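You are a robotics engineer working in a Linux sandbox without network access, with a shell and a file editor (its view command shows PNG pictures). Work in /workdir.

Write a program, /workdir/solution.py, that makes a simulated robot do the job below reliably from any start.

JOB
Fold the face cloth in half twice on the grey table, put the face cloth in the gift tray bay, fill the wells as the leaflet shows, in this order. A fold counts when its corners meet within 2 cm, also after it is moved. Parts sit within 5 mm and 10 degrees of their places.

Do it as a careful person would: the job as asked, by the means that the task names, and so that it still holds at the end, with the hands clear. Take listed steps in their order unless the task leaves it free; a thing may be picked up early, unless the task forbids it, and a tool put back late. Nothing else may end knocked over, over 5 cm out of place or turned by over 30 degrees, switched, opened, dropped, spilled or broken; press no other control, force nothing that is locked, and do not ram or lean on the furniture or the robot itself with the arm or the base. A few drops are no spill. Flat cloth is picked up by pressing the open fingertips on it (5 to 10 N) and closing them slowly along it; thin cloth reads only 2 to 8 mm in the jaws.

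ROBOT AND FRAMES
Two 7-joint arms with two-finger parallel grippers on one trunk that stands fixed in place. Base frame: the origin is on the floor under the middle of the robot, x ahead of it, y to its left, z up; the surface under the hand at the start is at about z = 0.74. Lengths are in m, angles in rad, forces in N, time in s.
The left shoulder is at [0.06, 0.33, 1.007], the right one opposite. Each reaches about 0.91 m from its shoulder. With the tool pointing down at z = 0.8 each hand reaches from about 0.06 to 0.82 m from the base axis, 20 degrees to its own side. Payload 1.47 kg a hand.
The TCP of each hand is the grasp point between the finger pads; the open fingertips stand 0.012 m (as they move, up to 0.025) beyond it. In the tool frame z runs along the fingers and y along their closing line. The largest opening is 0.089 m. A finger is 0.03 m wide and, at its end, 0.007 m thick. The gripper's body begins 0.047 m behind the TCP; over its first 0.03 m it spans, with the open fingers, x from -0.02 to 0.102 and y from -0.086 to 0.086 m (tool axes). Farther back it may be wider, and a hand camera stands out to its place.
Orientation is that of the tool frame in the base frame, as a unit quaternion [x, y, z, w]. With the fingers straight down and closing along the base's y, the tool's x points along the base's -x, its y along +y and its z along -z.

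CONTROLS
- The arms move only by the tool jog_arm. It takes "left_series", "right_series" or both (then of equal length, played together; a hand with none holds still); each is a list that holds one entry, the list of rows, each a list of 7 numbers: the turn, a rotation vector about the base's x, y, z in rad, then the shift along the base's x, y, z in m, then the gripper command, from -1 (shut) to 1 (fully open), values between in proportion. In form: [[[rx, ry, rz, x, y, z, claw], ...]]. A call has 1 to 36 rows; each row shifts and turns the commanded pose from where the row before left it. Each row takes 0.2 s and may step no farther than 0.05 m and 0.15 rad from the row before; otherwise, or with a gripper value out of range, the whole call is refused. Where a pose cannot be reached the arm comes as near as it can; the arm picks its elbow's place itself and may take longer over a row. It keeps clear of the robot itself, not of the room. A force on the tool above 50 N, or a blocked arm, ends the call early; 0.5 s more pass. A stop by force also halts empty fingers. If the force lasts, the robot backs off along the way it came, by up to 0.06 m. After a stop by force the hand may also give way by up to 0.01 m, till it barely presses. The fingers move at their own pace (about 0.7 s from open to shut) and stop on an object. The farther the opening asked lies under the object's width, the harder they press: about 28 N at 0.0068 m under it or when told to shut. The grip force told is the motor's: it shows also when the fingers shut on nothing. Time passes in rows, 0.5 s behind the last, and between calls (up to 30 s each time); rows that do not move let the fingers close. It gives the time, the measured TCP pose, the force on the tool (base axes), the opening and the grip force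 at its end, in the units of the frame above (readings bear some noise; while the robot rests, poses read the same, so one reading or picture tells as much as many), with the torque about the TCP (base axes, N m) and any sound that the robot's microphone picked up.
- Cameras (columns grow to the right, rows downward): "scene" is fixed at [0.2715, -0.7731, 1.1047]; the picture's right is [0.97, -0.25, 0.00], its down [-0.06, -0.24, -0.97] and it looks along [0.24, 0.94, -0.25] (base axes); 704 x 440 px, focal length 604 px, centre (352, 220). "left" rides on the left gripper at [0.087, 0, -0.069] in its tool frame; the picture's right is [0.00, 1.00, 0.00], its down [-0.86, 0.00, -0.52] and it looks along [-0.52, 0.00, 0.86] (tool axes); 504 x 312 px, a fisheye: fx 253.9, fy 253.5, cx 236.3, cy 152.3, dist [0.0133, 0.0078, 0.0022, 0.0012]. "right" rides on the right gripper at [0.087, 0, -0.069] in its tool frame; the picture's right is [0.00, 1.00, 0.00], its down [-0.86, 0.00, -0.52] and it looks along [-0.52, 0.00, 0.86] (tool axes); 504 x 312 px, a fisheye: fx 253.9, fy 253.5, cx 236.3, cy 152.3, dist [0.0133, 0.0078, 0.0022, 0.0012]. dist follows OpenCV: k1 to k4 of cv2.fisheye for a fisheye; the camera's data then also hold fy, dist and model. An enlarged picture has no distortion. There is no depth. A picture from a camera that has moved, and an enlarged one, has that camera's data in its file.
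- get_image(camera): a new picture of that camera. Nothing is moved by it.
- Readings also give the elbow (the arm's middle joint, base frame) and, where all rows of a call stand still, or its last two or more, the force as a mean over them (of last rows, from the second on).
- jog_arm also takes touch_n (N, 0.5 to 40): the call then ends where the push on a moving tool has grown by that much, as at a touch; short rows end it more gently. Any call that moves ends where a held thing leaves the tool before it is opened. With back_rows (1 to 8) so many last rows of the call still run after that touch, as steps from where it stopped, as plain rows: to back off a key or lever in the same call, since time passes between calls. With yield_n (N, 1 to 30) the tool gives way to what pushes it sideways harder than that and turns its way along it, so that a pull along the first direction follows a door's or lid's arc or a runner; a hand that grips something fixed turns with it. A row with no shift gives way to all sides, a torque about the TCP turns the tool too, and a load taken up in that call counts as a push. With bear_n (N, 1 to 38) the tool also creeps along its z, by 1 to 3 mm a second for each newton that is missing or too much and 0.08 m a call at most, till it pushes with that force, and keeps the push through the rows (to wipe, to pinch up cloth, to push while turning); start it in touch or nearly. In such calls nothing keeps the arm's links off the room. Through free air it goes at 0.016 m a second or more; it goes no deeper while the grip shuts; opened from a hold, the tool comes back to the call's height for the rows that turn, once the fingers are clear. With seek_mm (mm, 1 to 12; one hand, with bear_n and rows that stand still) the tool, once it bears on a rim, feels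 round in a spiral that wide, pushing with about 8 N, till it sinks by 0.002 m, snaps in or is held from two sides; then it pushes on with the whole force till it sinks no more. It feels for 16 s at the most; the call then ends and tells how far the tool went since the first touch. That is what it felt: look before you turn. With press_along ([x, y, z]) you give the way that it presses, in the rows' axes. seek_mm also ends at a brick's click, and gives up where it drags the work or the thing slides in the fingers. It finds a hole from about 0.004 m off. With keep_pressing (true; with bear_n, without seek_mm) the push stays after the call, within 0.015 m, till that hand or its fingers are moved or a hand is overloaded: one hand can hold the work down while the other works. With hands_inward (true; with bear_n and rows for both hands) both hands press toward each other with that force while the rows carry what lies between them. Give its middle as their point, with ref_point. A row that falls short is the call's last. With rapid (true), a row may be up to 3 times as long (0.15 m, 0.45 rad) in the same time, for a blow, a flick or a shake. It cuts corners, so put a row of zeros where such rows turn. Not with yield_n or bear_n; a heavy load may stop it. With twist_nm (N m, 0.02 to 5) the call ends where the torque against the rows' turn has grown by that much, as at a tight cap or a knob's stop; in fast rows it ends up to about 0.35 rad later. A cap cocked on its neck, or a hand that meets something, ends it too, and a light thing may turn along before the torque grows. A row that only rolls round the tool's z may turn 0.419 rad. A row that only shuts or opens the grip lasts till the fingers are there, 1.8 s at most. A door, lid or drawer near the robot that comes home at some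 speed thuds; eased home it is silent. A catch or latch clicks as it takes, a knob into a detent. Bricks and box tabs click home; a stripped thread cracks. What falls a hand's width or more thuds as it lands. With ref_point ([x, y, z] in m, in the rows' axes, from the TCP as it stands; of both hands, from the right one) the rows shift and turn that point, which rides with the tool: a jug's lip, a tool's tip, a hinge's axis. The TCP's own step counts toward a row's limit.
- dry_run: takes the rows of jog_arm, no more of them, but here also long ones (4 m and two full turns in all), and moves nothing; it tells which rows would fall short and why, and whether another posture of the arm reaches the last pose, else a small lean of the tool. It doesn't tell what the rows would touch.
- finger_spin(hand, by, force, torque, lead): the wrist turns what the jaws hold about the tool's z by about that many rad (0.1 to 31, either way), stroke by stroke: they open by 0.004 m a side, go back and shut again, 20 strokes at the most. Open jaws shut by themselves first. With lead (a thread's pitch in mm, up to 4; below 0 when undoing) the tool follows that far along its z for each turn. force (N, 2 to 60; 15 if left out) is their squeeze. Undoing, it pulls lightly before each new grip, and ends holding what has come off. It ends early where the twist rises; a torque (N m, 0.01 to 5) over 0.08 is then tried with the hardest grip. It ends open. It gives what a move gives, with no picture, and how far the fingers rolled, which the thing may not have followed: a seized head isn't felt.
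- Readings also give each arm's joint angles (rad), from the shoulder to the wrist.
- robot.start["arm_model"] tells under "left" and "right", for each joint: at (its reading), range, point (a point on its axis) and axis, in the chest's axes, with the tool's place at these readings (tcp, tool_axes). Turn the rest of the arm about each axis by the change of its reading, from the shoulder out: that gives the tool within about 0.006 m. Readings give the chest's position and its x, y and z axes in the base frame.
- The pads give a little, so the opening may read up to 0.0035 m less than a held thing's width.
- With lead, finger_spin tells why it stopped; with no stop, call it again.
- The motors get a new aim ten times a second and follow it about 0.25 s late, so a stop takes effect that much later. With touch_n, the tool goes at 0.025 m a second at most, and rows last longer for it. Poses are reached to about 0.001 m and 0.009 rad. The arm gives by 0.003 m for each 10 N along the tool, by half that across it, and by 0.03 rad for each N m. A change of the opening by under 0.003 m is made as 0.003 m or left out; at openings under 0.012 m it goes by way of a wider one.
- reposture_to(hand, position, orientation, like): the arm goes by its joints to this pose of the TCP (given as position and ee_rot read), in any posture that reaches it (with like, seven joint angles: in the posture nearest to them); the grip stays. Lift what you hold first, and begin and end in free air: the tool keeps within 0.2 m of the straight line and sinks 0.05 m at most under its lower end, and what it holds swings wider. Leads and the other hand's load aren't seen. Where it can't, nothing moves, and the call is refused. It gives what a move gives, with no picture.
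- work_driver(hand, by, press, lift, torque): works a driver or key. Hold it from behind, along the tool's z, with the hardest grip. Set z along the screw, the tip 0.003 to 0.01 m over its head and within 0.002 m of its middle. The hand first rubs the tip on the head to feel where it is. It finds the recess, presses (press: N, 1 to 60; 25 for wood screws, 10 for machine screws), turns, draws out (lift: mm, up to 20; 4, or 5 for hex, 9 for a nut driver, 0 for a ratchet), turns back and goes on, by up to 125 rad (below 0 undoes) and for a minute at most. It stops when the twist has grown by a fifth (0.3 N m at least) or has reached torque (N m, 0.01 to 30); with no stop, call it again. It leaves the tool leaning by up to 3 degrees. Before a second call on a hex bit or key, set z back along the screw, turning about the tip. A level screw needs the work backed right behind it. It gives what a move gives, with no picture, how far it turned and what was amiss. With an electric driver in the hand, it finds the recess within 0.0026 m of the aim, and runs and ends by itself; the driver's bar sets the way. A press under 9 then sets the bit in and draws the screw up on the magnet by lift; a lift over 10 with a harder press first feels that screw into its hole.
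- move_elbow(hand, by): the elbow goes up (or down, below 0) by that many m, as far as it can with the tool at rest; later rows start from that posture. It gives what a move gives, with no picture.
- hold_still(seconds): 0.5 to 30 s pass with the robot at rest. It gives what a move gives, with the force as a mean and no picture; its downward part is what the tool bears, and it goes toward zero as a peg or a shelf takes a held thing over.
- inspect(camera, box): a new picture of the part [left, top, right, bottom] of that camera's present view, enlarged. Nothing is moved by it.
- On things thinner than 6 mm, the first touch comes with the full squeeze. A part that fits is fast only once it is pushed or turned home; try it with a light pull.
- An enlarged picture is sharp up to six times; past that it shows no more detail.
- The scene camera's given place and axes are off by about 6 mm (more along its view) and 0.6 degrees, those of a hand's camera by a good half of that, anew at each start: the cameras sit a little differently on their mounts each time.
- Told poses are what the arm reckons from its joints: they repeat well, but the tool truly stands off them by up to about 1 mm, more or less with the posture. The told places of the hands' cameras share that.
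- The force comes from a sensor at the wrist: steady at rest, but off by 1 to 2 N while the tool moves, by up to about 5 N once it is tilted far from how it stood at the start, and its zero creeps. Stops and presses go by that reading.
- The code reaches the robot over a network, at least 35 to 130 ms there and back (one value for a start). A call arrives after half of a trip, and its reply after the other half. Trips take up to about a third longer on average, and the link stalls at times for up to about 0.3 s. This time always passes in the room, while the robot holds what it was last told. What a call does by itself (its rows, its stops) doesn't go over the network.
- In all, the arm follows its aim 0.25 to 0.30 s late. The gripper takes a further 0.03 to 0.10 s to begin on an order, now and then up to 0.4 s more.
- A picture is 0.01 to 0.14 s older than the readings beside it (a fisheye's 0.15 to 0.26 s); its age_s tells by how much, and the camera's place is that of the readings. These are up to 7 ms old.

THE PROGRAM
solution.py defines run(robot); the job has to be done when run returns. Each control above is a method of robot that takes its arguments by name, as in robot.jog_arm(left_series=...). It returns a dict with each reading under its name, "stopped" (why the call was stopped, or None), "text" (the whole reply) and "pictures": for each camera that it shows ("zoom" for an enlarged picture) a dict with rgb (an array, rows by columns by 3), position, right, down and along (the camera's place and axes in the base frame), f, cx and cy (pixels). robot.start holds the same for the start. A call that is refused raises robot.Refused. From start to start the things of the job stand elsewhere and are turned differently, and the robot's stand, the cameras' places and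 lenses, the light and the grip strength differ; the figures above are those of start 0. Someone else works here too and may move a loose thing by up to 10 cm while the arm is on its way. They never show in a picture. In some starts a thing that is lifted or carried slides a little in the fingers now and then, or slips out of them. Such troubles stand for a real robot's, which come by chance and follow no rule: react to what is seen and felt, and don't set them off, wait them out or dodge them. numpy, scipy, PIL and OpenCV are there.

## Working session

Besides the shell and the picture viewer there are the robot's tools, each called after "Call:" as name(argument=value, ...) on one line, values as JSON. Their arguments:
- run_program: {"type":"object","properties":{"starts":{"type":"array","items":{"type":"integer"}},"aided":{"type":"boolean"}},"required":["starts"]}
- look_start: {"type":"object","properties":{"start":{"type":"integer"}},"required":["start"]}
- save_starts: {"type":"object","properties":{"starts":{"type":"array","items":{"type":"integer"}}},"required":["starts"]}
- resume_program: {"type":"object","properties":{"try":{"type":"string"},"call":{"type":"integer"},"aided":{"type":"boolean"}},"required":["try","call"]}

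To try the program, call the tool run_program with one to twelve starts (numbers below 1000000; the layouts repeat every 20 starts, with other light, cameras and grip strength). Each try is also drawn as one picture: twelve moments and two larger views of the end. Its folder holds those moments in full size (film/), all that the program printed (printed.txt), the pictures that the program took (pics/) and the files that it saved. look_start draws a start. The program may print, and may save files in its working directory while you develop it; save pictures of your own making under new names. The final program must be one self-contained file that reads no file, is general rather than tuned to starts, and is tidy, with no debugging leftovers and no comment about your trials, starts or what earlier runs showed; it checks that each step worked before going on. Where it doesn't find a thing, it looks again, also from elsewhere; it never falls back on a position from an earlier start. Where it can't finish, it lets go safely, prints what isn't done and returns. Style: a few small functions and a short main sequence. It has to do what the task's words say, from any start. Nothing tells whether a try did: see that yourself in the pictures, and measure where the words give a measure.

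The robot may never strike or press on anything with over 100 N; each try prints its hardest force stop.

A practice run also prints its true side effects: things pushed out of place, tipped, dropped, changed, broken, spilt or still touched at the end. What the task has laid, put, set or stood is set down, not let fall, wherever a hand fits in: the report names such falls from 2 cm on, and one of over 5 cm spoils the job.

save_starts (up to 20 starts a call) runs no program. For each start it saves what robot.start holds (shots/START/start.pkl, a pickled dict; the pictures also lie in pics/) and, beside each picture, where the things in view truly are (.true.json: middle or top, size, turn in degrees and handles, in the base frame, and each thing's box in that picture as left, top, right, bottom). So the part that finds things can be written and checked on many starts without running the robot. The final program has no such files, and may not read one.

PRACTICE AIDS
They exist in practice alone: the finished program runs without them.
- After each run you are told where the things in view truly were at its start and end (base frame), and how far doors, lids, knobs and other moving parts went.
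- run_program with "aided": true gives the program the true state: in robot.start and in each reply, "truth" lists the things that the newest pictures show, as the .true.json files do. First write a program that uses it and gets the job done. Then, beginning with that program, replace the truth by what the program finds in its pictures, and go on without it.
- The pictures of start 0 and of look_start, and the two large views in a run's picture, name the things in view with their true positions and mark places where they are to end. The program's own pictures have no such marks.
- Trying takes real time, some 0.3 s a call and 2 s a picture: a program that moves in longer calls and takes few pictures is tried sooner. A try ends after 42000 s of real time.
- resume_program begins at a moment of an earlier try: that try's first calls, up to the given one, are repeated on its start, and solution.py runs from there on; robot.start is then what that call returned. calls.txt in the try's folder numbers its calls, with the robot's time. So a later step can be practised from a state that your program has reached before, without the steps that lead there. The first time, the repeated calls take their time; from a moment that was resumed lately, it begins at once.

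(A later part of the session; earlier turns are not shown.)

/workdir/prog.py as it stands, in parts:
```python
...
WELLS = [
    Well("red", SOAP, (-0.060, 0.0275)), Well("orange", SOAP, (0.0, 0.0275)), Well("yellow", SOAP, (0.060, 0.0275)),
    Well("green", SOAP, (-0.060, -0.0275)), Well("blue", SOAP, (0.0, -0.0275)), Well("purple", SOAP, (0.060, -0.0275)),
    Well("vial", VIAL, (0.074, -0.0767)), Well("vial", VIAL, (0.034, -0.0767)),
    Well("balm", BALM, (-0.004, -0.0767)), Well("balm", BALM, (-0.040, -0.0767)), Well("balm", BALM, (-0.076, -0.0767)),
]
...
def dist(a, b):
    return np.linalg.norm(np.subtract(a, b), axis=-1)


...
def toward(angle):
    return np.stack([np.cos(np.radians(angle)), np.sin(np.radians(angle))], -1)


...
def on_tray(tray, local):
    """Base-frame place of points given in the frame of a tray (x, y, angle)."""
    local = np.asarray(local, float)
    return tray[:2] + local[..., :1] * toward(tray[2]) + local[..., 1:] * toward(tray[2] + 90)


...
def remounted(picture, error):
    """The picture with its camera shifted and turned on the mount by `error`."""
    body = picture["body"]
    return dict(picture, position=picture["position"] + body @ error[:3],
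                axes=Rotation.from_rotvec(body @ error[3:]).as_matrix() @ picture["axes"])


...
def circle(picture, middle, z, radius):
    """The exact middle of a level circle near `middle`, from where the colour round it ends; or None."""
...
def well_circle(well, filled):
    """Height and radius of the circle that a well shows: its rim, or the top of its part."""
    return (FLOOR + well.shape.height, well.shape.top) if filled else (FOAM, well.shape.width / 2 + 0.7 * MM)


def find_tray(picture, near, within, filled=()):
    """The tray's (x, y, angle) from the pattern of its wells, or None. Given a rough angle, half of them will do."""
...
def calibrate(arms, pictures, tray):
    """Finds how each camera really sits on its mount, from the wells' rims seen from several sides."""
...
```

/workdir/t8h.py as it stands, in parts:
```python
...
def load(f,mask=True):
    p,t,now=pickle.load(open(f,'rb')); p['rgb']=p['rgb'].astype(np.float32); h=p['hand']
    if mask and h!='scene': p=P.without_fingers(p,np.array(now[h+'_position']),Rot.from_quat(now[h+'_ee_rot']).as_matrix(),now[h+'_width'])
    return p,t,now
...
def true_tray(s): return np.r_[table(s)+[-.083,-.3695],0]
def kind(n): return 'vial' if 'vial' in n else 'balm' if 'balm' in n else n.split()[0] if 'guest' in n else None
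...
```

```bash
cd /workdir; cat src/f_cloth.py
```

```text
# ---------------------------------------------------------------- seeing the cloth

SIDE = 0.275
Corner = namedtuple("Corner", "at inward index doubt")
Cloth = namedtuple("Cloth", "outline middle along length width folds ragged")


def cloth_outline(picture, near, within, z=TABLE + 0.004):
    """The outline of the largest yellow patch: anticlockwise, a point for each mm. None if there is no large one."""
    xy = grid(near, within)
    red, green, blue = np.moveaxis(np.nan_to_num(colours(picture, xy, z)), 2, 0)
    yellow = (red - blue > 0.28 * (red + 10)) & (green - blue > 0.62 * (red - blue)) & (green - blue < 1.5 * (red - blue))
    mask = cv2.morphologyEx(yellow.astype(np.uint8), cv2.MORPH_CLOSE, np.ones((3, 3)))
    contour = max(cv2.findContours(mask, cv2.RETR_EXTERNAL, cv2.CHAIN_APPROX_NONE)[0], key=cv2.contourArea, default=None)
    if contour is None or cv2.contourArea(contour) < 3000:
        return None
    line = gaussian_filter1d(xy[contour[:, 0, 1], contour[:, 0, 0]], 1.5, axis=0, mode="wrap")
    line = line[::int(np.sign(cross(line, np.roll(line, -1, 0)).sum()))]
    length = np.cumsum(dist(line, np.roll(line, 1, 0)))
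    return np.transpose([np.interp(np.arange(0, length[-1], MM), length, c, period=length[-1]) for c in line.T])


def straight(points):
    """Middle, direction and roughness of a run of points."""
    middle = points.mean(0)
    _, spread, axes = np.linalg.svd(points - middle, full_matrices=False)
    return middle, axes[0] * np.sign(axes[0] @ (points[-1] - points[0])), spread[1] / np.sqrt(len(points))


def find_corners(outline):
    """The corners of an outline. The cloth's own are sharp and square with straight sides: they leave little doubt."""
    def opening(u, v):
        return np.degrees(np.arctan2(cross(u, v), (u * v).sum(-1))) % 360

    angles = opening(np.roll(outline, -18, 0) - outline, np.roll(outline, 18, 0) - outline)
    corners = []
    for index in np.flatnonzero((angles < 135) & (-angles == maximum_filter1d(-angles, 31, mode="wrap"))):
        (p, u, rough_u), (q, v, rough_v) = (straight(outline[(index + way * np.arange(6, 45)) % len(outline)]) for way in (1, -1))
        if 25 < opening(u, v) < 150:
            tip = p + u * cross(q - p, v) / cross(u, v)
            blunt = dist(outline, tip).min()
            doubt = abs(opening(u, v) - 90) / 15 + blunt / 0.004 + max(rough_u, rough_v) / MM
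            corners.append(Corner(tip if blunt < 0.006 else outline[index], heading(u + v), index, doubt))
    return corners


def corner_near(outline, xy, within):
    corners = [c for c in find_corners(outline) if dist(c.at, xy) < within] if outline is not None else []
    return min(corners, key=lambda c: c.doubt, default=None)


def corner_pair(outline):
    """Two of the cloth's own corners with their whole edge lying open, the cloth to the left of it; or None."""
    corners = [c for c in find_corners(outline) if c.doubt < 2.6]
    pairs = []
    for a, b in permutations(corners, 2):
        length, angle = (b.index - a.index) % len(outline) * MM, heading(b.at - a.at)
        askew = max(abs(wrap(a.inward - angle - 45)), abs(wrap(b.inward - angle - 135)))
        if 0.7 * SIDE < length < 1.15 * SIDE and dist(a.at, b.at) > 0.6 * SIDE and askew < 55:
            pairs.append((a.doubt + b.doubt + abs(wrap(angle - 80)) / 45 + abs(length - SIDE) / 0.04, a, b))
    return min(pairs, key=lambda pair: pair[0])[1:] if pairs else None


def inner_edge(picture, outline):
    """How far inside its outline the cloth shows the dark edge of a layer."""
    xy = grid(outline.mean(0), 0.18)
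    light = np.nan_to_num(colours(picture, xy, TABLE + 0.015))[..., :2].mean(2)
    dark = light < 0.94 * cv2.morphologyEx(light, cv2.MORPH_CLOSE, np.ones((9, 9))) - 1
    inside = cv2.fillPoly(np.zeros(dark.shape, np.uint8), [np.rint((outline - xy[0, 0]) / MM).astype(np.int32)[:, ::-1]], 1)
    return np.sort(cv2.distanceTransform(inside, cv2.DIST_L2, 3) * dark, axis=None)[-25] * MM


def as_cloth(picture, outline, along):
    """The rectangle that the cloth fits, its length about `along` if it is square, and how often it is folded."""
    steps = np.roll(outline, -10, 0) - outline
    angle = np.degrees(np.angle(np.sum((steps[:, 0] + 1j * steps[:, 1]) ** 4))) / 4
    angle += 90 * np.round(wrap(along - angle) / 90)
    axes = toward(np.array([angle, angle + 90]))
    low, high = np.percentile(outline @ axes.T, [6, 94], axis=0)
    length, width = high - low
    if width > 1.5 * length:
        return as_cloth(picture, outline, (angle + 90) % 180)
    filled = cross(outline, np.roll(outline, -1, 0)).sum() / 2 / np.prod(np.ptp(outline @ axes.T, axis=0))
    fits = [filled > 0.85 and abs(length - SIDE / folds) < 0.022 and abs(width - SIDE / 2) < 0.018 for folds in (1, 2)]
    return Cloth(outline, (low + high) / 2 @ axes, angle, length, width, int(np.dot(fits, (1, 2))), inner_edge(picture, outline) > 0.028)


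def look_at_cloth(scene, near, along):
    """The cloth as seen from straight above. It is looked for round `near`, then further afield."""
    scene.arms.asked["left"] = OPEN
    for spot in (near, (0.5, 0.4), (0.55, 0.1), (0.65, 0.3), (0.5, -0.1)):
        for _ in range(3):
            picture = scene.arms.look("left", at_height(spot, TABLE), outward("left", spot) / 2, 0.42, 0.28, 25, 5)
            outline = cloth_outline(picture, spot, 0.27, TABLE + 0.01)
            if outline is None:
                break
            if abs(outline - spot).max() < 0.23:
                scene.note_cloth(outline)
                return as_cloth(picture, outline, along)
            spot = (outline.min(0) + outline.max(0)) / 2
    raise Trouble("the face cloth was not found")


# ---------------------------------------------------------------- folding the cloth

CORNER_INSET, CORNER_GAP = 0.02, 0.04
CORNER_LEAN = {"left": 0, "right": 30}
CORNER_BACK = {"left": (0.027, 0.010), "right": (0.047, 0.023)}
END_INSET, END_GAP, END_BACK = 0.028, 0.044, (0.064, 0.0045)
OVERHANG = 0.031


def fingers_at(xy, height, turn, opening=None):
    """The Via that puts the lowest edge of the fingertips over xy, at a height above the table."""
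    low_edge = 0.012 * unit(turn[:2, 0]) * (turn[2, 0] > 0.15)
    return Via(tips_at(xy + low_edge, TABLE + height, turn, opening or 0.01), turn, opening)


def reaching(hand, xy, height, facing, lean=0):
    """A turn of the hand, leaning at least by `lean`, in which it reaches a place."""
    return tool(facing, max(lean, least_lean(hand, xy + 0.012 * toward(facing), TABLE + height, facing)))


def pinch(arms, hand, xy, turn, gap, force=7, top=0.012):
    """Presses the open fingertips on the cloth and closes them along it. Tells whether cloth is in the jaws."""
    arms.move({hand: [fingers_at(xy, top + 0.03, turn, gap), fingers_at(xy, top, turn, gap), Via()]})
    arms.move({hand: [fingers_at(xy, -0.01, turn, gap)]}, touch_n=5)
    arms.move({hand: [Via(), Via(opening=0.0), Via()]}, bear_n=force, press_along=[0, 0, -1])
    return has_cloth(arms, hand)


def has_cloth(arms, hand):
    return arms.width(hand) > 0.0012


def release(arms, hands, gap):
    arms.move({hand: [Via(opening=gap), Via(), Via(arms.pose(hand)[0] + 0.09 * UP)] for hand in hands})


def release_toward(arms, angle, sweep=0.0):
    """Opens the left pinch toward an angle, where the cloth ends. The rear finger stays: it would drag the cloth back."""
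    stages = ((0, 0, 0.014), (0.007, 0, None), (0.014, 0, 0.029), (0.021, 0, 0.044), (0.021, 0, 0.056), (0.021, 0.005, None),
              (0.021 + sweep, 0.012, None), (0.021 + sweep, 0.08, None))
    tcp, _ = arms.pose("left")
    arms.move({"left": [Via(tcp + at_height(shift * toward(angle), rise), None, gap) for shift, rise, gap in stages]}, step=0.025)


def drag(scene, outline, about, shift, twist):
    """Slides the cloth by its leading part, so that the point `about` moves by `shift` and the rest trails flat."""
    arms, contour = scene.arms, outline.astype(np.float32)
    spots = grid(outline.mean(0), 0.15)[::5, ::5].reshape(-1, 2)
    depth = np.array([cv2.pointPolygonTest(contour, tuple(spot), True) for spot in spots])
    start = spots[((spots - about) @ unit(shift) - 3 * np.maximum(0.035 - depth, 0)).argmax()]
    end = about + shift + dist(start, about) * toward(heading(start - about) + twist)
    end[0] = max(end[0], scene.edge + 0.04)
    facing = heading(end - start) % 180 - 90
    turn = reaching("left", start, 0, facing)
    arms.travel(left=fingers_at(start, 0.12, turn, 0.05))
    if pinch(arms, "left", start, turn, 0.05, top=0.04):
        arms.move({"left": [fingers_at(start + 0.1 * (end - start), 0.03, turn),
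                            fingers_at(end, 0.025, reaching("left", end, 0, facing + twist))]}, step=0.035)
    release(arms, ["left"], 0.05)
    return outline.mean(0) + end - start


def shake_out(scene, outline, start):
    """Hangs the cloth from its likeliest corner and trails it over the table, which brings other corners to light."""
    arms, middle = scene.arms, outline.mean(0)
    tip = outline[dist(outline, middle).argmax()]
    corners = [c for c in find_corners(outline) if c.at[0] > scene.edge + 0.01 and off_tray(scene.tray, c.at) > 0.03]
    corner = min(corners + [Corner(tip, heading(middle - tip), 0, 9)], key=lambda c: c.doubt)
    xy = corner.at + CORNER_INSET * toward(corner.inward)
    turn = reaching("left", xy, 0, corner.inward % 180 - 90)
    arms.travel(left=fingers_at(xy, 0.12, turn, CORNER_GAP))
    if pinch(arms, "left", xy, turn, CORNER_GAP, top=0.03):
        stations = (((-0.03, 0), 0.36), ((-0.02, 0.1), 0.27), ((0.01, 0.22), 0.13), ((0.04, 0.33), 0.015))
        way = [fingers_at(xy, 0.05, turn), fingers_at((xy + middle) / 2, 0.25, turn)]
        arms.move({"left": way + [fingers_at(start + shift, height, tool(-15)) for shift, height in stations]}, step=0.04)
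    release(arms, ["left"], CORNER_GAP)
    return start + [0, 0.15]


def corner_turn(hand, xy, height, angle=90, lean=0):
    """How a hand stands at its end of an edge that runs at `angle`: it closes along its corner's diagonal."""
    return reaching(hand, xy, height, angle - (135 if hand == "left" else 45), max(lean, CORNER_LEAN[hand]))


def corner_hold(hand, xy, height, angle=90, lean=0, opening=None):
    return fingers_at(xy, height, corner_turn(hand, xy, height, angle, lean), opening)


def can_take(scene, right, left):
    angle = heading(left.at - right.at)
    return (abs(wrap(angle - 85)) < 30 and off_tray(scene.tray, right.at) > 0.04 and
            all(corner.at[0] > scene.edge + 0.02 and
                facing_and_lean(corner_turn(hand, corner.at + CORNER_INSET * toward(corner.inward), 0, angle))[1] < 50
                for hand, corner in (("right", right), ("left", left))))


def take_corners(arms, right, left):
    """Pinches up a corner with each hand, after a close look at it. Tells whether both are held."""
    corners, angle = {"right": right, "left": left}, heading(left.at - right.at)
    arms.travel(**{hand: corner_hold(hand, c.at, 0.14, angle, opening=CORNER_GAP) for hand, c in corners.items()})
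    arms.move({hand: [corner_hold(hand, c.at + CORNER_INSET * toward(c.inward), 0.055, angle, opening=CORNER_GAP), Via()]
               for hand, c in corners.items()})
    for hand, corner in corners.items():
        picture = arms.picture(hand, at_height(corner.at, TABLE), 0.08)
        corner = corner_near(cloth_outline(picture, corner.at, 0.1), corner.at, 0.02)
        if corner is None:
            return False
        xy = corner.at + CORNER_INSET * toward(corner.inward)
        if not pinch(arms, hand, xy, corner_turn(hand, xy, 0, angle), CORNER_GAP):
            return False
    return True


def spread(start, span, *stations, lean=0):
    """The ways of both hands, `span` apart, through stations given as (distance ahead of `start`, height)."""
    return {hand: [corner_hold(hand, start + [x, span * (hand == "left")], height, lean=lean) for x, height in stations]
            for hand in SHOULDER}


def both_hold(arms):
    return all(has_cloth(arms, hand) for hand in SHOULDER)


def lay_lower_half(arms, start):
    """Hangs the cloth taut from the held corners and lays its lower half on the table, from `start` toward the robot.
    Gives the distance of the hands and the places of the lower corners, or None."""
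    span = 0.75 * SIDE
    rise = {hand: [Via(arms.pose(hand)[0] + 0.03 * UP)] + way for hand, way in spread(start, span, (0, 0.15), (0.03, 0.29)).items()}
    if arms.move(rise, step=0.04) or not both_hold(arms):
        return None
    before = arms.pose("left")[0]
    taut = arms.move({"left": [Via(before + [0, 0.07, 0])]}, touch_n=2)
    span += arms.pose("left")[0][1] - before[1] - 0.005
    if not taut or not both_hold(arms):
        return None
    arms.move(spread(start, span, (0.04, 0.255), (-0.04, 0.21), (-0.11, 0.15), (-0.185, 0.085)), step=0.03)
    arms.move(spread(start, span, (-0.14, 0.095), (-0.11, 0.09), (-0.11, 0.09), lean=15), step=0.03)
    lower = {}
    for hand in SHOULDER:
        xy = start + [0.015, span + 0.014 if hand == "left" else -0.014]
        corner = corner_near(cloth_outline(arms.picture(hand, at_height(xy, TABLE), 0.1), xy, 0.1), xy, 0.05)
        if corner is None or not both_hold(arms):
            return None
        lower[hand] = corner.at
    return span, lower


def first_fold(arms, start):
    """Brings the held corners down on the lower ones and lets go; if those cannot be laid out, at least well on the table."""
    laid = lay_lower_half(arms, start) or both_hold(arms) and lay_lower_half(arms, start)
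    if not laid:
        arms.move(spread(start, 0.75 * SIDE, (0, 0.1), (0.04, 0.04)), step=0.03)
        return release(arms, SHOULDER, CORNER_GAP)
    span, lower = laid
    angle = heading(lower["left"] - lower["right"])
    ahead, inward = toward(angle - 90), {"right": toward(angle), "left": -toward(angle)}
    goal = {hand: lower[hand] - back * ahead + inset * inward[hand] for hand, (back, inset) in CORNER_BACK.items()}
    excess = max(dist(*goal.values()) - span - 0.006, 0)
    arms.move({hand: [corner_hold(hand, goal[hand] + excess / 2 * inward[hand] - back * ahead, height, angle)
                      for back, height in ((0.025, 0.06), (0.005, 0.03), (0, 0.012))] for hand in goal}, step=0.025)
    release(arms, SHOULDER, 0.018)


def open_and_fold(scene, cloth, start):
    """One step toward the first fold: shakes the cloth out, drags it within reach or folds it. Gives its new place."""
    arms, pair = scene.arms, corner_pair(cloth.outline)
    if pair is None:
        return shake_out(scene, cloth.outline, start)
    if not can_take(scene, *pair):
        twist = np.clip(wrap(80 - heading(pair[1].at - pair[0].at)), -45, 45)
        return drag(scene, cloth.outline, pair[0].at, start + [-0.01, -0.015] - pair[0].at, twist)
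    if take_corners(arms, *pair):
        first_fold(arms, start)
    else:
        release(arms, SHOULDER, CORNER_GAP)
    arms.travel(right=REST["right"])
    return start + [-0.05, 0.12]


def second_fold(arms, strip):
    """Pinches both layers in the middle of the strip's right end, and turns that over onto the left end."""
    ahead, turn = toward(strip.along), reaching("left", strip.middle, 0.08, strip.along - 90)
    start = strip.middle - ahead * (strip.length / 2 - END_INSET)
    end = strip.middle + ahead * (strip.length / 2 - END_BACK[0]) + END_BACK[1] * toward(strip.along - 90)
    arms.travel(left=fingers_at(start, 0.1, turn, END_GAP))
    for force in (7, 9, 10):
        if pinch(arms, "left", start, turn, END_GAP + (force - 7) * 2 * MM, force) and arms.width("left") > 0.0076:
            arc = [fingers_at(start + (end - start) * (2 * s + 1 - np.cos(np.pi * s)) / 4,
                              0.008 + 0.08 * np.sin(np.pi * s) + 0.02 * s, turn) for s in np.arange(1, 11) / 10]
            arms.move({"left": arc}, step=0.035)
            return release_toward(arms, strip.along, 0.035)
        release_toward(arms, strip.along + 180)


def smooth(arms, square):
    """Brushes over the folded cloth toward its open side, which turns over an end that lies folded back."""
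    ahead, turn = toward(square.along), reaching("left", square.middle, 0, square.along - 90)
    stations = ((-0.035, 0.1), (-0.035, 0.045), (-0.015, 0.029), (0.07, 0.027), (0.08, 0.09))
    way = [fingers_at(square.middle + shift * ahead, height, turn, 0.014) for shift, height in stations]
    arms.travel(left=way[0])
    arms.move({"left": way[1:]}, step=0.025)


def slide(arms, square, goal, facing, twist):
    """Slides the folded cloth under the open fingertips till its middle is at `goal`, and turns it by `twist`."""
    turn, there = reaching("left", square.middle, 0, facing), reaching("left", goal, 0, facing + twist)
    arms.travel(left=fingers_at(square.middle, 0.12, turn, OPEN))
    arms.move({"left": [fingers_at(square.middle, 0.04, turn, OPEN), Via()]})
    arms.move({"left": [fingers_at(square.middle, -0.005, turn, OPEN)]}, touch_n=3)
    height = arms.pose("left")[0][2] - fingers_at(square.middle, 0, turn, OPEN).tcp[2]
    arms.move({"left": [fingers_at(goal, height, there, OPEN), Via()]}, step=0.025, swing=0.12, bear_n=3, press_along=[0, 0, -1])
    arms.move({"left": [Via(arms.pose("left")[0] + 0.07 * UP)]})


def lower_finger_at(xy, height, turn, opening=0.0):
    """The Via that puts the tip of a rolled hand's lower finger over xy, at a height above the table."""
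    gap = max(opening, 0.01)
    return Via(at_height(xy, TABLE + height) + turn @ [0, gap / 2, -tip_length(gap)], turn, opening)


def take_open_side(scene, square):
    """Clamps all layers where the cloth's open side juts out over the table's edge. Tells whether they are held."""
    arms, turn = scene.arms, tool(90, 0, 60)
    xy = np.array([scene.edge - 0.008, (square.middle + toward(square.along) * square.length / 2)[1]])
    arms.travel(left=fingers_at(xy - [0.02, 0], 0.14, tool(90), 0.075))
    way = [lower_finger_at(xy - [back, 0], height, turn, 0.075) for back, height in ((0.05, 0.04), (0.05, -0.03), (0, -0.03), (0, -0.006))]
    if not arms.move({"left": way}, step=0.03) and arms.arrived("left", way[-1]):
        arms.move({"left": [lower_finger_at(xy, -0.003, turn, gap) for gap in (0.06, 0.045, 0.03, 0.015, 0, 0, 0)]})
        if arms.width("left") > 0.0075:
            return True
    arms.move({"left": [way[-1], *way[1::-1], fingers_at(xy, 0.14, tool(90), 0.075)]}, step=0.03)
    return False


def lay_in_bay(scene):
    """Lifts the clamped cloth off the table and lays it in the bay, its fold first."""
    arms, here = scene.arms, scene.arms.pose("left")[0][:2]

    def over_bay(along, height, roll):
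        xy = on_tray(scene.tray, np.add(BAY_MIDDLE, (0, along)))
        return within_reach("left", lower_finger_at(xy, height, tool(scene.tray[2], 0, roll)), at_height(xy, TABLE + height))

    way = [lower_finger_at(here + [ahead, 0], height, tool(90, 0, roll))
           for ahead, height, roll in ((0.025, 0.04, 50), (0.055, 0.095, 35), (0.1, 0.15, 20))]
    way += [over_bay(*station) for station in ((0.22, 0.15, 20), (-0.055, 0.145, 25), (-0.055, 0.145, 25))]
    if not arms.move({"left": way}, step=0.03) and has_cloth(arms, "left"):
        stations = ((-0.055, 0.115, 28), (-0.03, 0.095, 37), (0.005, 0.065, 46), (0.031, 0.04, 50), (0.036, 0.028, 50))
        arms.move({"left": [over_bay(*station) for station in stations] + [Via()]}, step=0.025)
    tcp, turn = arms.pose("left")
    free = tcp + 0.013 * turn[:, 1]
    arms.move({"left": [Via(free, None, 0.036), Via(), Via(free - 0.05 * turn[:, 2]), Via(free - 0.06 * turn[:, 2] + 0.06 * UP)]}, step=0.02)


def make_room(scene, start):
    """Accounts for all parts, lifting the cloth aside if one may be under it, and clears them off the folding place."""
    cloth = look_at_cloth(scene, start + [0.06, 0.04], 90)
    if scene.missing():
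        scene.arms.travel(left=REST["left"])
        scene.note_parts(scene.overview() + scene.all_round(scene.tray[:2] + [-0.18, 0.28]))
    if scene.missing():
        scene.arms.travel(right=REST["right"])
        scene.lost = cloth.middle
        cloth = look_at_cloth(scene, shake_out(scene, cloth.outline, start + [0, 0.13]), 90)
    scene.arms.travel(left=REST["left"])
    if scene.missing():
        tidy_up(scene)
    for _ in range(4):
        if not clear_away(scene, lambda xy, shape: start[1] - (0.06 if shape is SOAP else 0.12) - xy[..., 1]):
            tidy_up(scene)
    scene.arms.travel(right=REST["right"]._replace(opening=OPEN))
    return cloth.middle


def cloth_into_bay(scene):
    """Looks at the cloth and takes the step that is due, till it lies folded twice in the middle of the bay."""
    arms = scene.arms
    start = np.array([scene.edge + 0.145, scene.tray[1] + 0.355])
    near, along, smoothed = make_room(scene, start), 90, False
    for _ in range(24):
        cloth = look_at_cloth(scene, near, along)
        near, along, bay = cloth.middle, cloth.along, on_tray(scene.tray, BAY_MIDDLE)
        brink = np.array([scene.edge + cloth.length / 2 - OVERHANG, min(0.58, start[1] + 0.39)])
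        if cloth.folds == 2 and cloth.ragged and not smoothed:
            smooth(arms, cloth)
        elif cloth.folds == 0 or cloth.ragged:
            near, along = open_and_fold(scene, cloth, start), 90
        elif cloth.folds == 1:
            second_fold(arms, cloth)
        elif dist(near, bay) < 0.014:
            arms.travel(left=REST["left"])
            return True
        elif dist(near, bay) < 0.06:
            slide(arms, cloth, bay, (along + 45) % 90 - 45, (scene.tray[2] - along + 45) % 90 - 45)
        elif abs(near[0] - brink[0]) > 0.007 or abs(near[1] - brink[1]) > 0.03 or abs(wrap(along - 180)) > 8:
            slide(arms, cloth, brink, along % 360 - 180, 180 - along % 360)
            near, along = brink, 180
        else:
            scene.note_tray()
            arms.travel(right=REST["right"])
            if take_open_side(scene, cloth):
                lay_in_bay(scene)
                near, along = on_tray(scene.tray, BAY_MIDDLE), scene.tray[2] + 90
        smoothed = cloth.ragged
    raise Trouble("the face cloth would not fold")
```

```bash
cd /workdir; cat pp.py t8h.py; ls runs/024_start145 | grep pic_ | tr '\n' ' ' | cut -c1-1500; python pp.py 3 420 runs/024_start145/pic_{149,175,232,300,457,603}.pkl
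```

```text
"""pp.py cols h run/pic_*.pkl -> v/a.png"""
import sys,pickle,numpy as np,cv2
from PIL import Image
cols,h=int(sys.argv[1]),int(sys.argv[2]); ims=[]
for f in sys.argv[3:]:
    p=pickle.load(open(f,'rb'))[0]; im=np.clip(p['rgb'].astype(np.float32),0,255).astype(np.uint8)
    im=cv2.resize(im,(int(im.shape[1]*h/im.shape[0]),h),interpolation=cv2.INTER_AREA)
    cv2.putText(im,f.split('/')[-2][4:]+' '+f.split('_')[-1][:3],(3,14),0,.5,(255,0,255),1); ims.append(im)
w=max(i.shape[1] for i in ims); rows=(len(ims)+cols-1)//cols
out=np.zeros((rows*h,cols*w,3),np.uint8)
for k,i in enumerate(ims): out[k//cols*h:k//cols*h+h,k%cols*w:k%cols*w+i.shape[1]]=i
Image.fromarray(out).save('v/a.png'); print(out.shape)
import sys,glob,pickle,numpy as np,prog as P
from scipy.spatial.transform import Rotation as Rot
np.set_printoptions(suppress=True,linewidth=200,precision=4)
def load(f,mask=True):
    p,t,now=pickle.load(open(f,'rb')); p['rgb']=p['rgb'].astype(np.float32); h=p['hand']
    if mask and h!='scene': p=P.without_fingers(p,np.array(now[h+'_position']),Rot.from_quat(now[h+'_ee_rot']).as_matrix(),now[h+'_width'])
    return p,t,now
def table(s):
    import json
    for f in glob.glob(f'/workdir/shots/{s%20}/**/*scene*.true.json',recursive=True):
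        d=json.load(open(f)); d=d if isinstance(d,list) else d.get('things',d)
        for t in d:
            if t['name']=='grey table': return np.array(t.get('top') or t.get('centre'))[:2]
def true_tray(s): return np.r_[table(s)+[-.083,-.3695],0]
def kind(n): return 'vial' if 'vial' in n else 'balm' if 'balm' in n else n.split()[0] if 'guest' in n else None
def u8(p): return np.clip(np.nan_to_num(p['rgb'],nan=0),0,255).astype(np.uint8)[:,:,::-1].copy()
pic_003.pkl pic_005.pkl pic_007.pkl pic_009.pkl pic_011.pkl pic_013.pkl pic_015.pkl pic_018.pkl pic_020.pkl pic_023.pkl pic_026.pkl pic_029.pkl pic_041.pkl pic_053.pkl pic_065.pkl pic_077.pkl pic_089.pkl pic_101.pkl pic_113.pkl pic_125.pkl pic_137.pkl pic_149.pkl pic_151.pkl pic_162.pkl pic_164.pkl pic_175.pkl pic_177.pkl pic_179.pkl pic_181.pkl pic_183.pkl pic_185.pkl pic_187.pkl pic_189.pkl pic_191.pkl pic_193.pkl pic_205.pkl pic_207.pkl pic_219.pkl pic_221.pkl pic_232.pkl pic_234.pkl pic_236.pkl pic_238.pkl pic_240.pkl pic_242.pkl pic_244.pkl pic_246.pkl pic_248.pkl pic_250.pkl pic_252.pkl pic_254.pkl pic_256.pkl pic_258.pkl pic_260.pkl pic_262.pkl pic_264.pkl pic_266.pkl pic_268.pkl pic_270.pkl pic_272.pkl pic_274.pkl pic_276.pkl pic_278.pkl pic_287.pkl pic_289.pkl pic_300.pkl pic_302.pkl pic_304.pkl pic_306.pkl pic_308.pkl pic_310.pkl pic_312.pkl pic_314.pkl pic_316.pkl pic_318.pkl pic_320.pkl pic_322.pkl pic_324.pkl pic_326.pkl pic_328.pkl pic_330.pkl pic_332.pkl pic_334.pkl pic_336.pkl pic_338.pkl pic_340.pkl pic_342.pkl pic_344.pkl pic_346.pkl pic_348.pkl pic_350.pkl pic_361.pkl pic_363.pkl pic_365.pkl pic_373.pkl pic_375.pkl pic_377.pkl pic_387.pkl pic_389.pkl pic_391.pkl pic_393.pkl pic_395.pkl pic_397.pkl pic_399.pkl pic_401.pkl pic_403.pkl pic_405.pkl pic_415.pkl pic_417.pkl pic_419.pkl pic_421.pkl pic_423.pkl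 pic_425.pkl pic_427.pkl pic_429.pkl pic_431.pkl pic_433.pkl pic_435.pkl pic_437.pkl pic_439.pkl pic_449.pkl pic_451.pkl pic_453.pkl pic_455.pkl pic_457.pkl 
(840, 1260, 3)/workdir/pp.py:6: RuntimeWarning: invalid value encountered in cast
  p=pickle.load(open(f,'rb'))[0]; im=np.clip(p['rgb'].astype(np.float32),0,255).astype(np.uint8)
```

View /workdir/v/a.png

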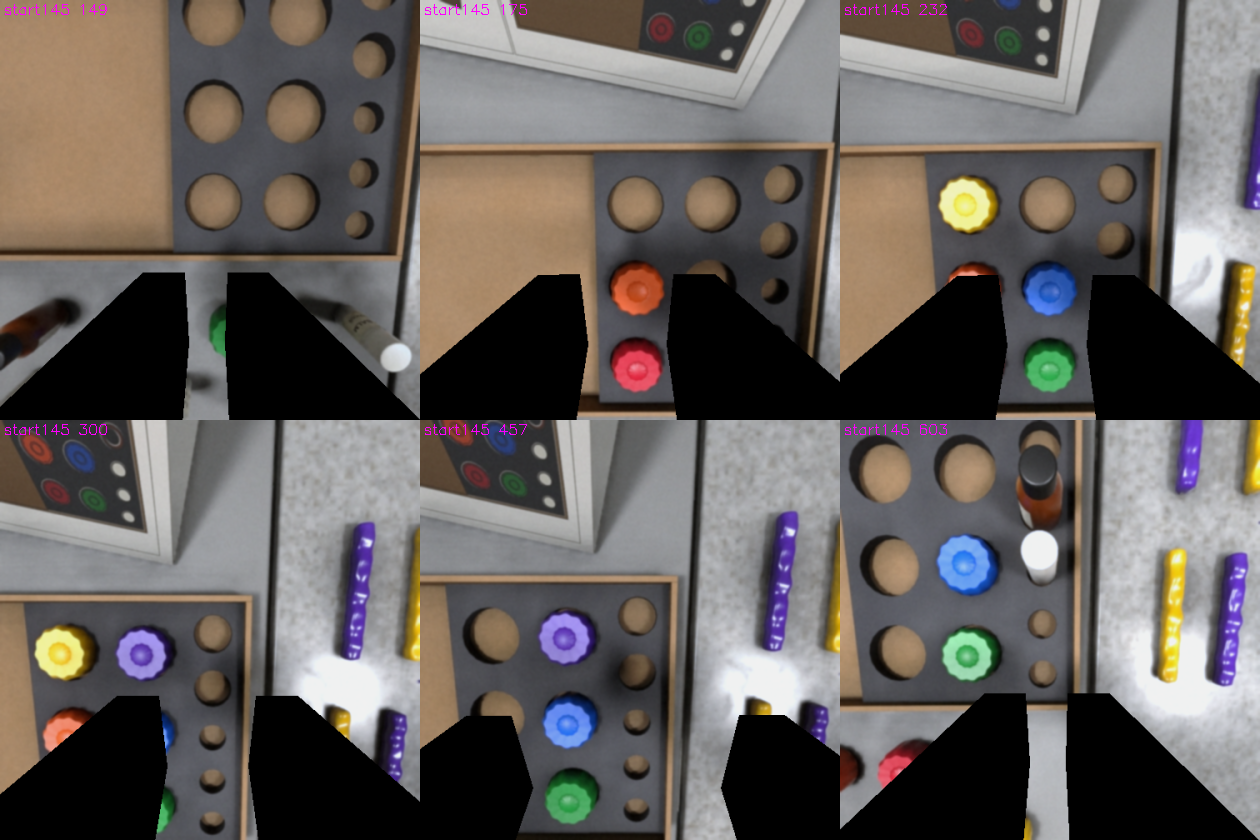

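```bash
cd /workdir; cat > t23.py <<'E'
from t8h import *
import prog as P
def tt(t):
    tr=[x for x in t if x['name']=='gift tray'][0]; a=tr['yaw']-90; a=(a+90)%180-90
    return np.r_[np.array(tr['centre'][:2])-.0715*P.toward(a+90),a]
def filled(t,tray):
    out=[]
    for w in P.WELLS:
        if any(kind(x['name'])==w.kind and P.dist(x['centre'][:2],P.on_tray(tray,w.at))<.006 for x in t): out.append(w)
    return out
if __name__=='__main__':
  for n,wi in ((149,0),(162,1),(175,2),(191,2),(205,3),(219,4),(232,5),(287,5),(300,6),(457,6),(473,6),(561,6),(574,8),(590,8),(603,9)):
    p,t,now=load('runs/024_start145/pic_%03d.pkl'%n,False); tray=tt(t); f=filled(t,tray)
    tr=P.find_tray(p,tray,.025,f); w=P.WELLS[wi]
    c=P.circle(p,P.on_tray(tray if tr is None else tr,w.at),*P.well_circle(w,False))
    print(n,tray,len(f),None if tr is None else (tr-tray)*[1000,1000,1],None if c is None else (c-P.on_tray(tray,w.at))*1000)
E
python t23.py
```

```text
149 [ 0.726  -0.0585  0.    ] 0 [-2.  -0.5  0. ] [ 1.3127 -3.6723]
162 [ 0.727  -0.0595  0.    ] 1 [1.  0.5 0. ] [ 0.2328 -2.3217]
175 [ 0.727  -0.0595  0.    ] 2 None [ 0.6976 -2.9272]
191 [ 0.727  -0.0595  0.    ] 2 [ 4.  -0.5  0. ] [ 0.5719 -2.617 ]
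205 [ 0.729  -0.0595  0.    ] 3 [-2.  -2.5  0. ] [ 1.3139 -2.9966]
219 [ 0.729  -0.0605  0.    ] 4 [ 1.  -2.5  0. ] [ 1.2599 -2.3773]
232 [ 0.729  -0.0605  0.    ] 5 None [ 1.3509 -1.0278]
287 [ 0.729  -0.0605  0.    ] 5 [ 8.  -3.5  0. ] [ 1.7536 -2.2736]
300 [ 0.729  -0.0605  0.    ] 6 None [ 2.376  -3.4374]
457 [ 0.7342 -0.0645  1.    ] 3 [ 7.  -6.5 -1. ] None
473 [ 0.7342 -0.0645  1.    ] 3 [ 4.4799 -8.4958  0.    ] None
561 [ 0.7342 -0.0645  1.    ] 2 [ 2.0403 -6.5168  1.    ] NoneTraceback (most recent call last):
  File "/workdir/t23.py", line 13, in <module>
    p,t,now=load('runs/024_start145/pic_%03d.pkl'%n,False); tray=tt(t); f=filled(t,tray)
                                                                 ~~^^^
  File "/workdir/t23.py", line 4, in tt
    tr=[x for x in t if x['name']=='gift tray'][0]; a=tr['yaw']-90; a=(a+90)%180-90
       ~~~~~~~~~~~~~~~~~~~~~~~~~~~~~~~~~~~~~~~~^^^
IndexError: list index out of range
```

```bash
cd /workdir; cat > t24.py <<'E'
from t8h import *
from t23 import tt
import prog as P, types,sys
for d in sorted(glob.glob('runs/024_start*')):
    fs=sorted(glob.glob(d+'/pic_*.pkl'))[:9]
    L=[load(f,False) for f in fs]; ps=[l[0] for l in L]; tray=tt(L[0][1]); s=int(d.split('start')[-1]); tray=true_tray(s)
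    cnt=[]
    for p in ps[1:]:
        seen=P.find_tray(p,tray,.025)
        cnt.append(-1 if seen is None else sum(P.circle(p,P.on_tray(seen,w.at),*P.well_circle(w,False)) is not None for w in P.WELLS))
    arms=types.SimpleNamespace()
    tr=P.calibrate(arms,ps[1:],tray)
    print(d[-9:],cnt,((tr-tray)*[1000,1000,1]).round(1),(arms.mount['right']*1000).round(1),(arms.mount['left']*1000).round(1))
E
python t24.py
```

```text
_start106 [4, 10, 11, 9, 11, 10, 11, 11] [ 0.4 -0.8  0.1] [ 1.3 -1.8 -0.8  1.  -1.4 -2.7] [ 0.1  3.6 -1.3  3.7 -1.3  1.4]
_start141 [4, 10, 11, 9, 11, 10, 11, 11] [0.6 1.2 0.6] [ 1.7 -0.2 -6.  -7.1 -1.1 -2.6] [ 0.4 -1.   1.4  3.8  3.7 -7.5]
_start144 [4, 9, 11, 9, 11, 10, 11, 11] [ 0.8 -1.9 -0.1] [ 2.7 -0.5 -0.8 -1.9 -1.2  5.1] [ 0.2  0.9 -1.4 -4.6 -5.5  9.5]
_start145 [4, 10, 11, 9, 11, 10, 11, 11] [-0.4 -0.3  0.4] [ 2.9 -4.5  8.6 -7.8 -5.7  1.5] [-1.6  1.8 10.5  6.7  1.3 -7.5]
_start147 [4, 7, 11, 9, 11, 11, 11, 11] [-0.4 -1.1 -0. ] [ 6.   5.1 -7.4  0.3 -4.6 -7. ] [ 1.1  2.7  5.5 -0.3 -2.8  2.3]
_start150 [4, 8, 11, 9, 11, 9, 11, 11] [-0.7  1.2  0.4] [-0.2 -1.  -0.6 -8.1 11.6 -8. ] [  0.5   3.2  15.8   8.4  10.4 -10.5]
_start152 [4, 11, 11, 9, 11, 9, 11, 11] [-0.2 -0.7  0.1] [-2.3  1.8 -1.1 -0.1 -0.1  1. ] [ 0.8  0.1 -0.5  2.7  0.5  0.1]
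_start155 [4, 11, 11, 9, 11, 9, 11, 11] [ 0.2 -0.1  0.3] [-5.5 -0.8 -6.3 -4.8  7.9  6. ] [ 0.4  1.8  2.9  4.4  3.4 -1.7]
_start156 [4, 11, 11, 8, 10, 9, 11, 11] [-0.8 -1.2  0.1] [ -2.    4.3 -10.   -1.    1.9  -2.1] [-3.  -2.3 -6.6  4.7  3.4 -1.6]
_start158 [4, 8, 11, 9, 11, 9, 11, 11] [0.5 0.2 0.2] [ 1.9 -0.2 -1.2 -3.1  3.9  6.9] [-3.1  0.2  7.2  7.2 11.1 -9. ]
24_start6 [4, 11, 11, 9, 11, 10, 11, 11] [ 0.4 -1.   0. ] [-5.  -2.3 -0.8 -3.3  0.6 -1.2] [-0.6  0.7 13.9  9.1  0.9  0.5]
24_start9 [4, 11, 11, 9, 11, 9, 11, 11] [ 0.4 -0.7  0.1] [-0.   0.6  4.6  0.9 -4.7  6.4] [-2.3  1.   0.4  6.8 -1.1  2.6]
```

```bash
cd /workdir; cat > t25.py <<'E'
from t8h import *
from t23 import tt,filled
import prog as P, types,sys
for d in sorted(glob.glob('runs/024_start*')):
    out=[];outp=[]
    for f in sorted(glob.glob(d+'/pic_*.pkl'))[10:]:
        p,t,now=load(f,False); pt=p['point']
        if abs(P.dist(p['position'],pt)-.2)>.02 or p['hand']!='right': continue
        if abs(pt[2]-P.FOAM)<1e-6:
            try: tray=tt(t)
            except: continue
            w=min(P.WELLS,key=lambda w:P.dist(P.on_tray(tray,w.at),pt[:2]))
            c=P.circle(p,P.on_tray(tray,w.at),*P.well_circle(w,False))
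            if c is None: c=P.circle(p,pt[:2],*P.well_circle(w,False))
            out.append('None' if c is None else '%.1f,%.1f'%tuple((c-P.on_tray(tray,w.at))*1000))
    print(d[-9:],' '.join(out[:12]))
E
python t25.py; grep -E "^(148|149|150|151) " runs/024_start145/texts.txt | cut -c1-600
```

```text
_start106 -0.3,-0.5 0.4,-0.1 -0.3,-0.7 -0.6,-1.6 -0.2,-1.1 -0.2,-1.1 0.6,-1.2 -0.5,-0.7 0.3,-0.8 -0.4,-0.0 -0.2,-0.5
_start141 2.0,-2.5 1.3,2.3 1.5,0.2 1.5,0.2 1.5,0.8 1.0,1.6 1.5,1.6 1.3,1.2 1.4,0.7 1.0,1.8 2.1,-1.6
_start144 0.5,-1.4 0.4,-0.7 0.4,-1.1 1.4,-1.2 0.5,-1.0 1.0,-0.9 0.3,-1.2 0.4,-0.9 0.8,-0.7 0.6,-0.8 0.8,-0.5
_start145 1.3,-3.7 0.2,-2.3 0.7,-2.9 0.6,-2.6 1.3,-3.0 1.3,-2.4 1.4,-1.0 1.8,-2.3 2.4,-3.4 1.4,-2.2 0.9,-2.5 1.0,-2.0
_start147 
_start150 -1.1,0.1 -1.3,0.3 -1.4,0.5 -1.1,0.4 -1.0,0.8 -1.4,0.9 -1.2,1.2 -0.9,0.2 -0.7,-0.4 0.3,-1.0
_start152 -0.4,-0.6 -0.1,-0.3 0.1,-0.6 0.2,-0.6 -0.4,-0.6 -0.6,-0.2 -0.4,-0.3 0.3,0.2 -0.1,-1.0 -0.1,-0.6
_start155 -0.0,-0.3 0.1,-0.8 0.1,-0.1 -0.3,-0.2 0.3,-0.5 0.2,-0.6 -0.5,-0.9 -0.4,0.6 0.1,0.0 0.7,-0.3 0.9,-0.4
_start156 -0.8,-1.2 -1.0,-1.3 -1.1,-1.1 -0.7,-1.1 -0.7,-1.3 -0.6,-1.0 -0.3,-1.7 -0.9,-0.6 -0.6,-1.8 -0.2,-1.9
_start158 -0.1,1.1 -0.1,1.9 1.0,-0.9 0.4,0.2 -0.2,2.4 -0.5,1.9 1.3,1.2 0.5,1.1 1.3,0.7 0.8,0.5 0.9,-0.2
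24_start6 1.1,-0.9 1.1,-1.2 0.2,0.7 0.6,-0.8 0.4,0.0 -0.5,1.2 0.0,-0.8 -0.1,0.3 -0.2,-0.1 -0.0,-0.2 0.7,-0.8 1.3,-2.1
24_start9 -1.5,-0.8 -1.1,-1.3
148 jog_arm real 4.4 {'right_series': 5, 'rapid': True} time: 230.5 | left_position: [0.3607, 0.4591, 1.0504] | left_ft_force: [0.0, -0.2, 0.1] | left_width: 0.0887 | left_gripper_force: 0.1 | right_position: [0.6111, -0.0319, 0.8592] | right_ft_force: [-1.2, -0.5, 0.4] | right_width: 0.0248 | right_gripper_force: 0.0
149 inspect real 1.2 {'camera': 'right', 'box': [90, 0, 382, 258]} 1.34 times; it has an f, cx and cy of its own
150 jog_arm real 4.5 {'right_series': 5, 'rapid': True} time: 232.2 | left_position: [0.3603, 0.4595, 1.0504] | left_ft_force: [0.0, -0.3, -0.1] | left_width: 0.0887 | left_gripper_force: 0.0 | right_position: [0.4779, 0.1543, 0.8677] | right_ft_force: [-1.0, 0.0, 0.5] | right_width: 0.052 | right_gripper_force: 0.1
151 inspect real 1.2 {'camera': 'right', 'box': [164, 37, 312, 185]} 3.08 times; it has an f, cx and cy of its own
```

```bash
cd /workdir; cat > t26.py <<'E'
from t8h import *
from t23 import tt
import prog as P, types,sys
for s in (145,141,152,156,158):
    d='runs/024_start%d'%s
    fs=sorted(glob.glob(d+'/pic_*.pkl'))[:9]
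    L=[load(f,False) for f in fs]; ps=[l[0] for l in L]; tray=true_tray(s)
    arms=types.SimpleNamespace()
    tr=P.calibrate(arms,ps[1:],tray); print(s,((tr-tray)*[1000,1000,1]).round(1))
    for f,p in zip(fs,ps):
      o=f[-7:-4]
      for q in (p,P.remounted(p,arms.mount[p['hand']])):
        seen=P.find_tray(q,tray,.025)
        if seen is None: o+=' none'; continue
        e=[(P.circle(q,P.on_tray(seen,w.at),*P.well_circle(w,False)),P.on_tray(tray,w.at)) for w in P.WELLS]
        a=np.array([x for x,y in e if x is not None]); b=np.array([y for x,y in e if x is not None])
        za,zb=[(v-v.mean(0))@[1,1j] for v in (a,b)]; k=(za*zb.conj()).sum()/(abs(zb)**2).sum()
        o+='  | n%2d mean %5.1f %5.1f scale %+.3f rot %+.2f rms %.2f'%(len(a),*((a-b).mean(0)*1000),abs(k)-1,np.degrees(np.angle(k)),np.sqrt((abs(za-k*zb)**2).mean())*1000)
      print(o,p.get('age_s'))
E
python t26.py
```

```text
145 [-0.4 -0.3  0.4]
003  | n11 mean  -0.3  -0.8 scale -0.005 rot +0.45 rms 0.14  | n11 mean  -3.5  -1.8 scale -0.030 rot +0.31 rms 0.22 0.239
005  | n 4 mean   0.6  -0.1 scale -0.003 rot +0.29 rms 0.10  | n 4 mean  -5.0   4.6 scale -0.035 rot +0.18 rms 0.16 0.21
007  | n10 mean  -4.5   0.5 scale -0.016 rot +0.73 rms 0.33  | n10 mean  -8.7   2.8 scale -0.031 rot +0.59 rms 0.37 0.227
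009  | n11 mean  -0.6   1.4 scale -0.006 rot +0.44 rms 0.19  | n11 mean  -4.2   1.4 scale -0.033 rot +0.39 rms 0.22 0.218
011  | n 9 mean   0.9  -1.7 scale -0.002 rot +0.20 rms 0.20  | n 9 mean   2.7   0.2 scale -0.049 rot +0.07 rms 0.20 0.242
013  | n11 mean  -2.0   1.8 scale -0.010 rot +0.52 rms 0.12  | n 9 mean   0.3   1.2 scale -0.042 rot +0.49 rms 1.56 0.226
015  | n10 mean  -1.5  -0.1 scale -0.013 rot +0.57 rms 0.17  | n 8 mean  -3.9  -1.2 scale -0.062 rot +0.46 rms 0.17 0.233
018  | n11 mean  -2.8   1.5 scale -0.013 rot +0.04 rms 0.19  | n11 mean  -1.9   5.9 scale -0.034 rot +0.55 rms 0.11 0.222
020  | n11 mean  -4.1  -1.9 scale -0.013 rot -0.00 rms 0.26  | n11 mean  -5.2   3.5 scale -0.033 rot +0.37 rms 0.18 0.216
141 [0.6 1.2 0.6]
003  | n11 mean   0.9   1.6 scale -0.016 rot +0.21 rms 0.16  | n11 mean   0.3  -0.2 scale -0.006 rot +0.39 rms 0.26 0.187
005  | n 4 mean  -0.3   3.6 scale -0.017 rot +0.14 rms 0.11  | n 4 mean   0.4   0.6 scale -0.008 rot +0.36 rms 0.14 0.199
007  | n10 mean  -6.4   2.7 scale -0.027 rot +0.35 rms 0.27  | n11 mean   0.9   1.2 scale -0.001 rot +0.42 rms 0.23 0.19
009  | n11 mean  -2.5   3.3 scale -0.016 rot +0.42 rms 0.14  | n11 mean   0.7   1.5 scale -0.002 rot +0.60 rms 0.20 0.205
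011  | n 9 mean  -0.8   1.5 scale -0.029 rot +0.32 rms 0.22  | n 9 mean   0.6   0.9 scale -0.000 rot +0.45 rms 0.24 0.198
013  | n11 mean   1.9   3.0 scale -0.032 rot +0.49 rms 0.13  | n11 mean   1.5   1.3 scale -0.003 rot +0.63 rms 0.17 0.203
015  | n10 mean   1.9   1.7 scale -0.031 rot +0.42 rms 0.21  | n10 mean   0.7   1.5 scale -0.004 rot +0.57 rms 0.24 0.209
018  | n11 mean   1.6   2.9 scale -0.006 rot +0.55 rms 0.23  | n11 mean   1.0   1.2 scale -0.008 rot +1.04 rms 0.23 0.249
020  | n11 mean  -2.9   2.6 scale -0.005 rot +0.31 rms 0.21  | n11 mean   0.5   1.3 scale -0.003 rot +0.74 rms 0.14 0.228
152 [-0.2 -0.7  0.1]
003  | n11 mean   0.9  -3.5 scale -0.007 rot +0.16 rms 0.48  | n11 mean  -0.8  -1.5 scale -0.004 rot +0.14 rms 0.46 0.174
005  | n 4 mean   1.0  -2.1 scale -0.006 rot +0.17 rms 0.10  | n 4 mean  -0.2  -0.7 scale -0.002 rot +0.05 rms 0.11 0.173
007  | n11 mean  -2.3   2.5 scale -0.005 rot +0.05 rms 0.19  | n11 mean  -0.2  -0.8 scale -0.000 rot -0.00 rms 0.21 0.185
009  | n11 mean   1.9   0.8 scale -0.005 rot +0.29 rms 0.27  | n11 mean   0.0  -0.7 scale -0.002 rot +0.25 rms 0.21 0.173
011  | n 9 mean   1.9   0.9 scale -0.006 rot +0.07 rms 0.20  | n 9 mean  -0.4  -0.7 scale +0.001 rot +0.02 rms 0.18 0.154
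013  | n11 mean   1.6  -3.1 scale -0.007 rot +0.17 rms 0.14  | n11 mean   0.0  -0.9 scale +0.000 rot +0.11 rms 0.14 0.153
015  | n 9 mean  -2.3  -1.8 scale -0.010 rot +0.21 rms 0.26  | n 9 mean  -0.1  -0.3 scale -0.003 rot +0.15 rms 0.25 0.184
018  | n11 mean   0.8   1.1 scale -0.006 rot +0.06 rms 0.13  | n11 mean   0.0  -0.6 scale -0.003 rot +0.09 rms 0.11 0.222
020  | n11 mean  -1.4   0.7 scale -0.008 rot -0.05 rms 0.14  | n11 mean  -0.1  -0.8 scale -0.004 rot -0.09 rms 0.14 0.218
156 [-0.8 -1.2  0.1]
003  | n11 mean   3.0  -1.7 scale -0.015 rot -0.15 rms 0.38  | n11 mean  -0.9  -0.2 scale +0.010 rot +0.02 rms 0.46 0.209
005  | n 4 mean  -3.1   2.8 scale -0.032 rot -0.13 rms 0.08  | n 5 mean  -1.1  -0.8 scale -0.005 rot +0.03 rms 0.11 0.195
007  | n11 mean -10.4   3.8 scale -0.032 rot +0.06 rms 0.17  | n11 mean  -0.8  -1.3 scale -0.002 rot +0.17 rms 0.17 0.19
009  | n11 mean  -2.9   1.9 scale -0.032 rot +0.05 rms 0.24  | n11 mean  -0.3  -1.0 scale -0.005 rot +0.22 rms 0.24 0.194
011  | n 8 mean   1.5   1.6 scale -0.054 rot -0.14 rms 0.09  | n 9 mean  -0.5  -1.2 scale -0.004 rot -0.00 rms 0.16 0.212
013  | n10 mean   1.6  -2.2 scale -0.049 rot +0.05 rms 0.13  | n11 mean  -1.1  -1.1 scale +0.001 rot +0.21 rms 0.15 0.195
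015  | n 9 mean  -2.7  -3.4 scale -0.050 rot -0.10 rms 0.20  | n10 mean  -0.6  -1.4 scale -0.001 rot +0.03 rms 0.20 0.189
018  | n11 mean  -4.1   7.0 scale -0.016 rot +0.10 rms 0.22  | n11 mean  -0.9  -1.3 scale +0.003 rot +0.26 rms 0.17 0.168
020  | n11 mean  -8.7   1.1 scale -0.020 rot +0.42 rms 0.26  | n11 mean  -0.9  -1.0 scale +0.001 rot +0.46 rms 0.17 0.152
158 [0.5 0.2 0.2]
003  | n11 mean   1.2   5.3 scale +0.002 rot +0.37 rms 0.28  | n11 mean   0.4   1.2 scale +0.004 rot +0.02 rms 0.28 0.229
005  | n 4 mean   2.1   6.5 scale -0.007 rot +0.32 rms 0.12  | n 4 mean   0.8   0.8 scale -0.003 rot +0.09 rms 0.11 0.246
007  | n 8 mean  -0.9  -3.2 scale -0.001 rot +0.36 rms 0.15  | n 8 mean   1.1  -1.2 scale +0.004 rot -0.04 rms 0.19 0.242
009  | n11 mean  -2.6   3.1 scale -0.005 rot +0.55 rms 0.19  | n11 mean   1.7   0.5 scale +0.001 rot +0.22 rms 0.17 0.239
011  | n 9 mean  -2.8   0.5 scale -0.004 rot +0.31 rms 0.09  | n 9 mean   0.0   0.2 scale +0.001 rot -0.06 rms 0.11 0.237
013  | n11 mean   1.2   3.0 scale -0.005 rot +0.48 rms 0.16  | n11 mean   0.8  -0.0 scale +0.001 rot +0.15 rms 0.14 0.24
015  | n 9 mean   3.7   0.7 scale -0.006 rot +0.46 rms 0.27  | n10 mean   0.6   0.8 scale -0.001 rot +0.17 rms 0.27 0.23
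018  | n11 mean   2.2  -2.1 scale -0.000 rot +0.30 rms 0.27  | n11 mean   1.3  -0.7 scale -0.016 rot +1.06 rms 0.29 0.229
020  | n11 mean  -2.2  -1.2 scale -0.005 rot +0.05 rms 0.21  | n11 mean   0.0  -0.3 scale -0.012 rot +0.60 rms 0.20 0.226
```

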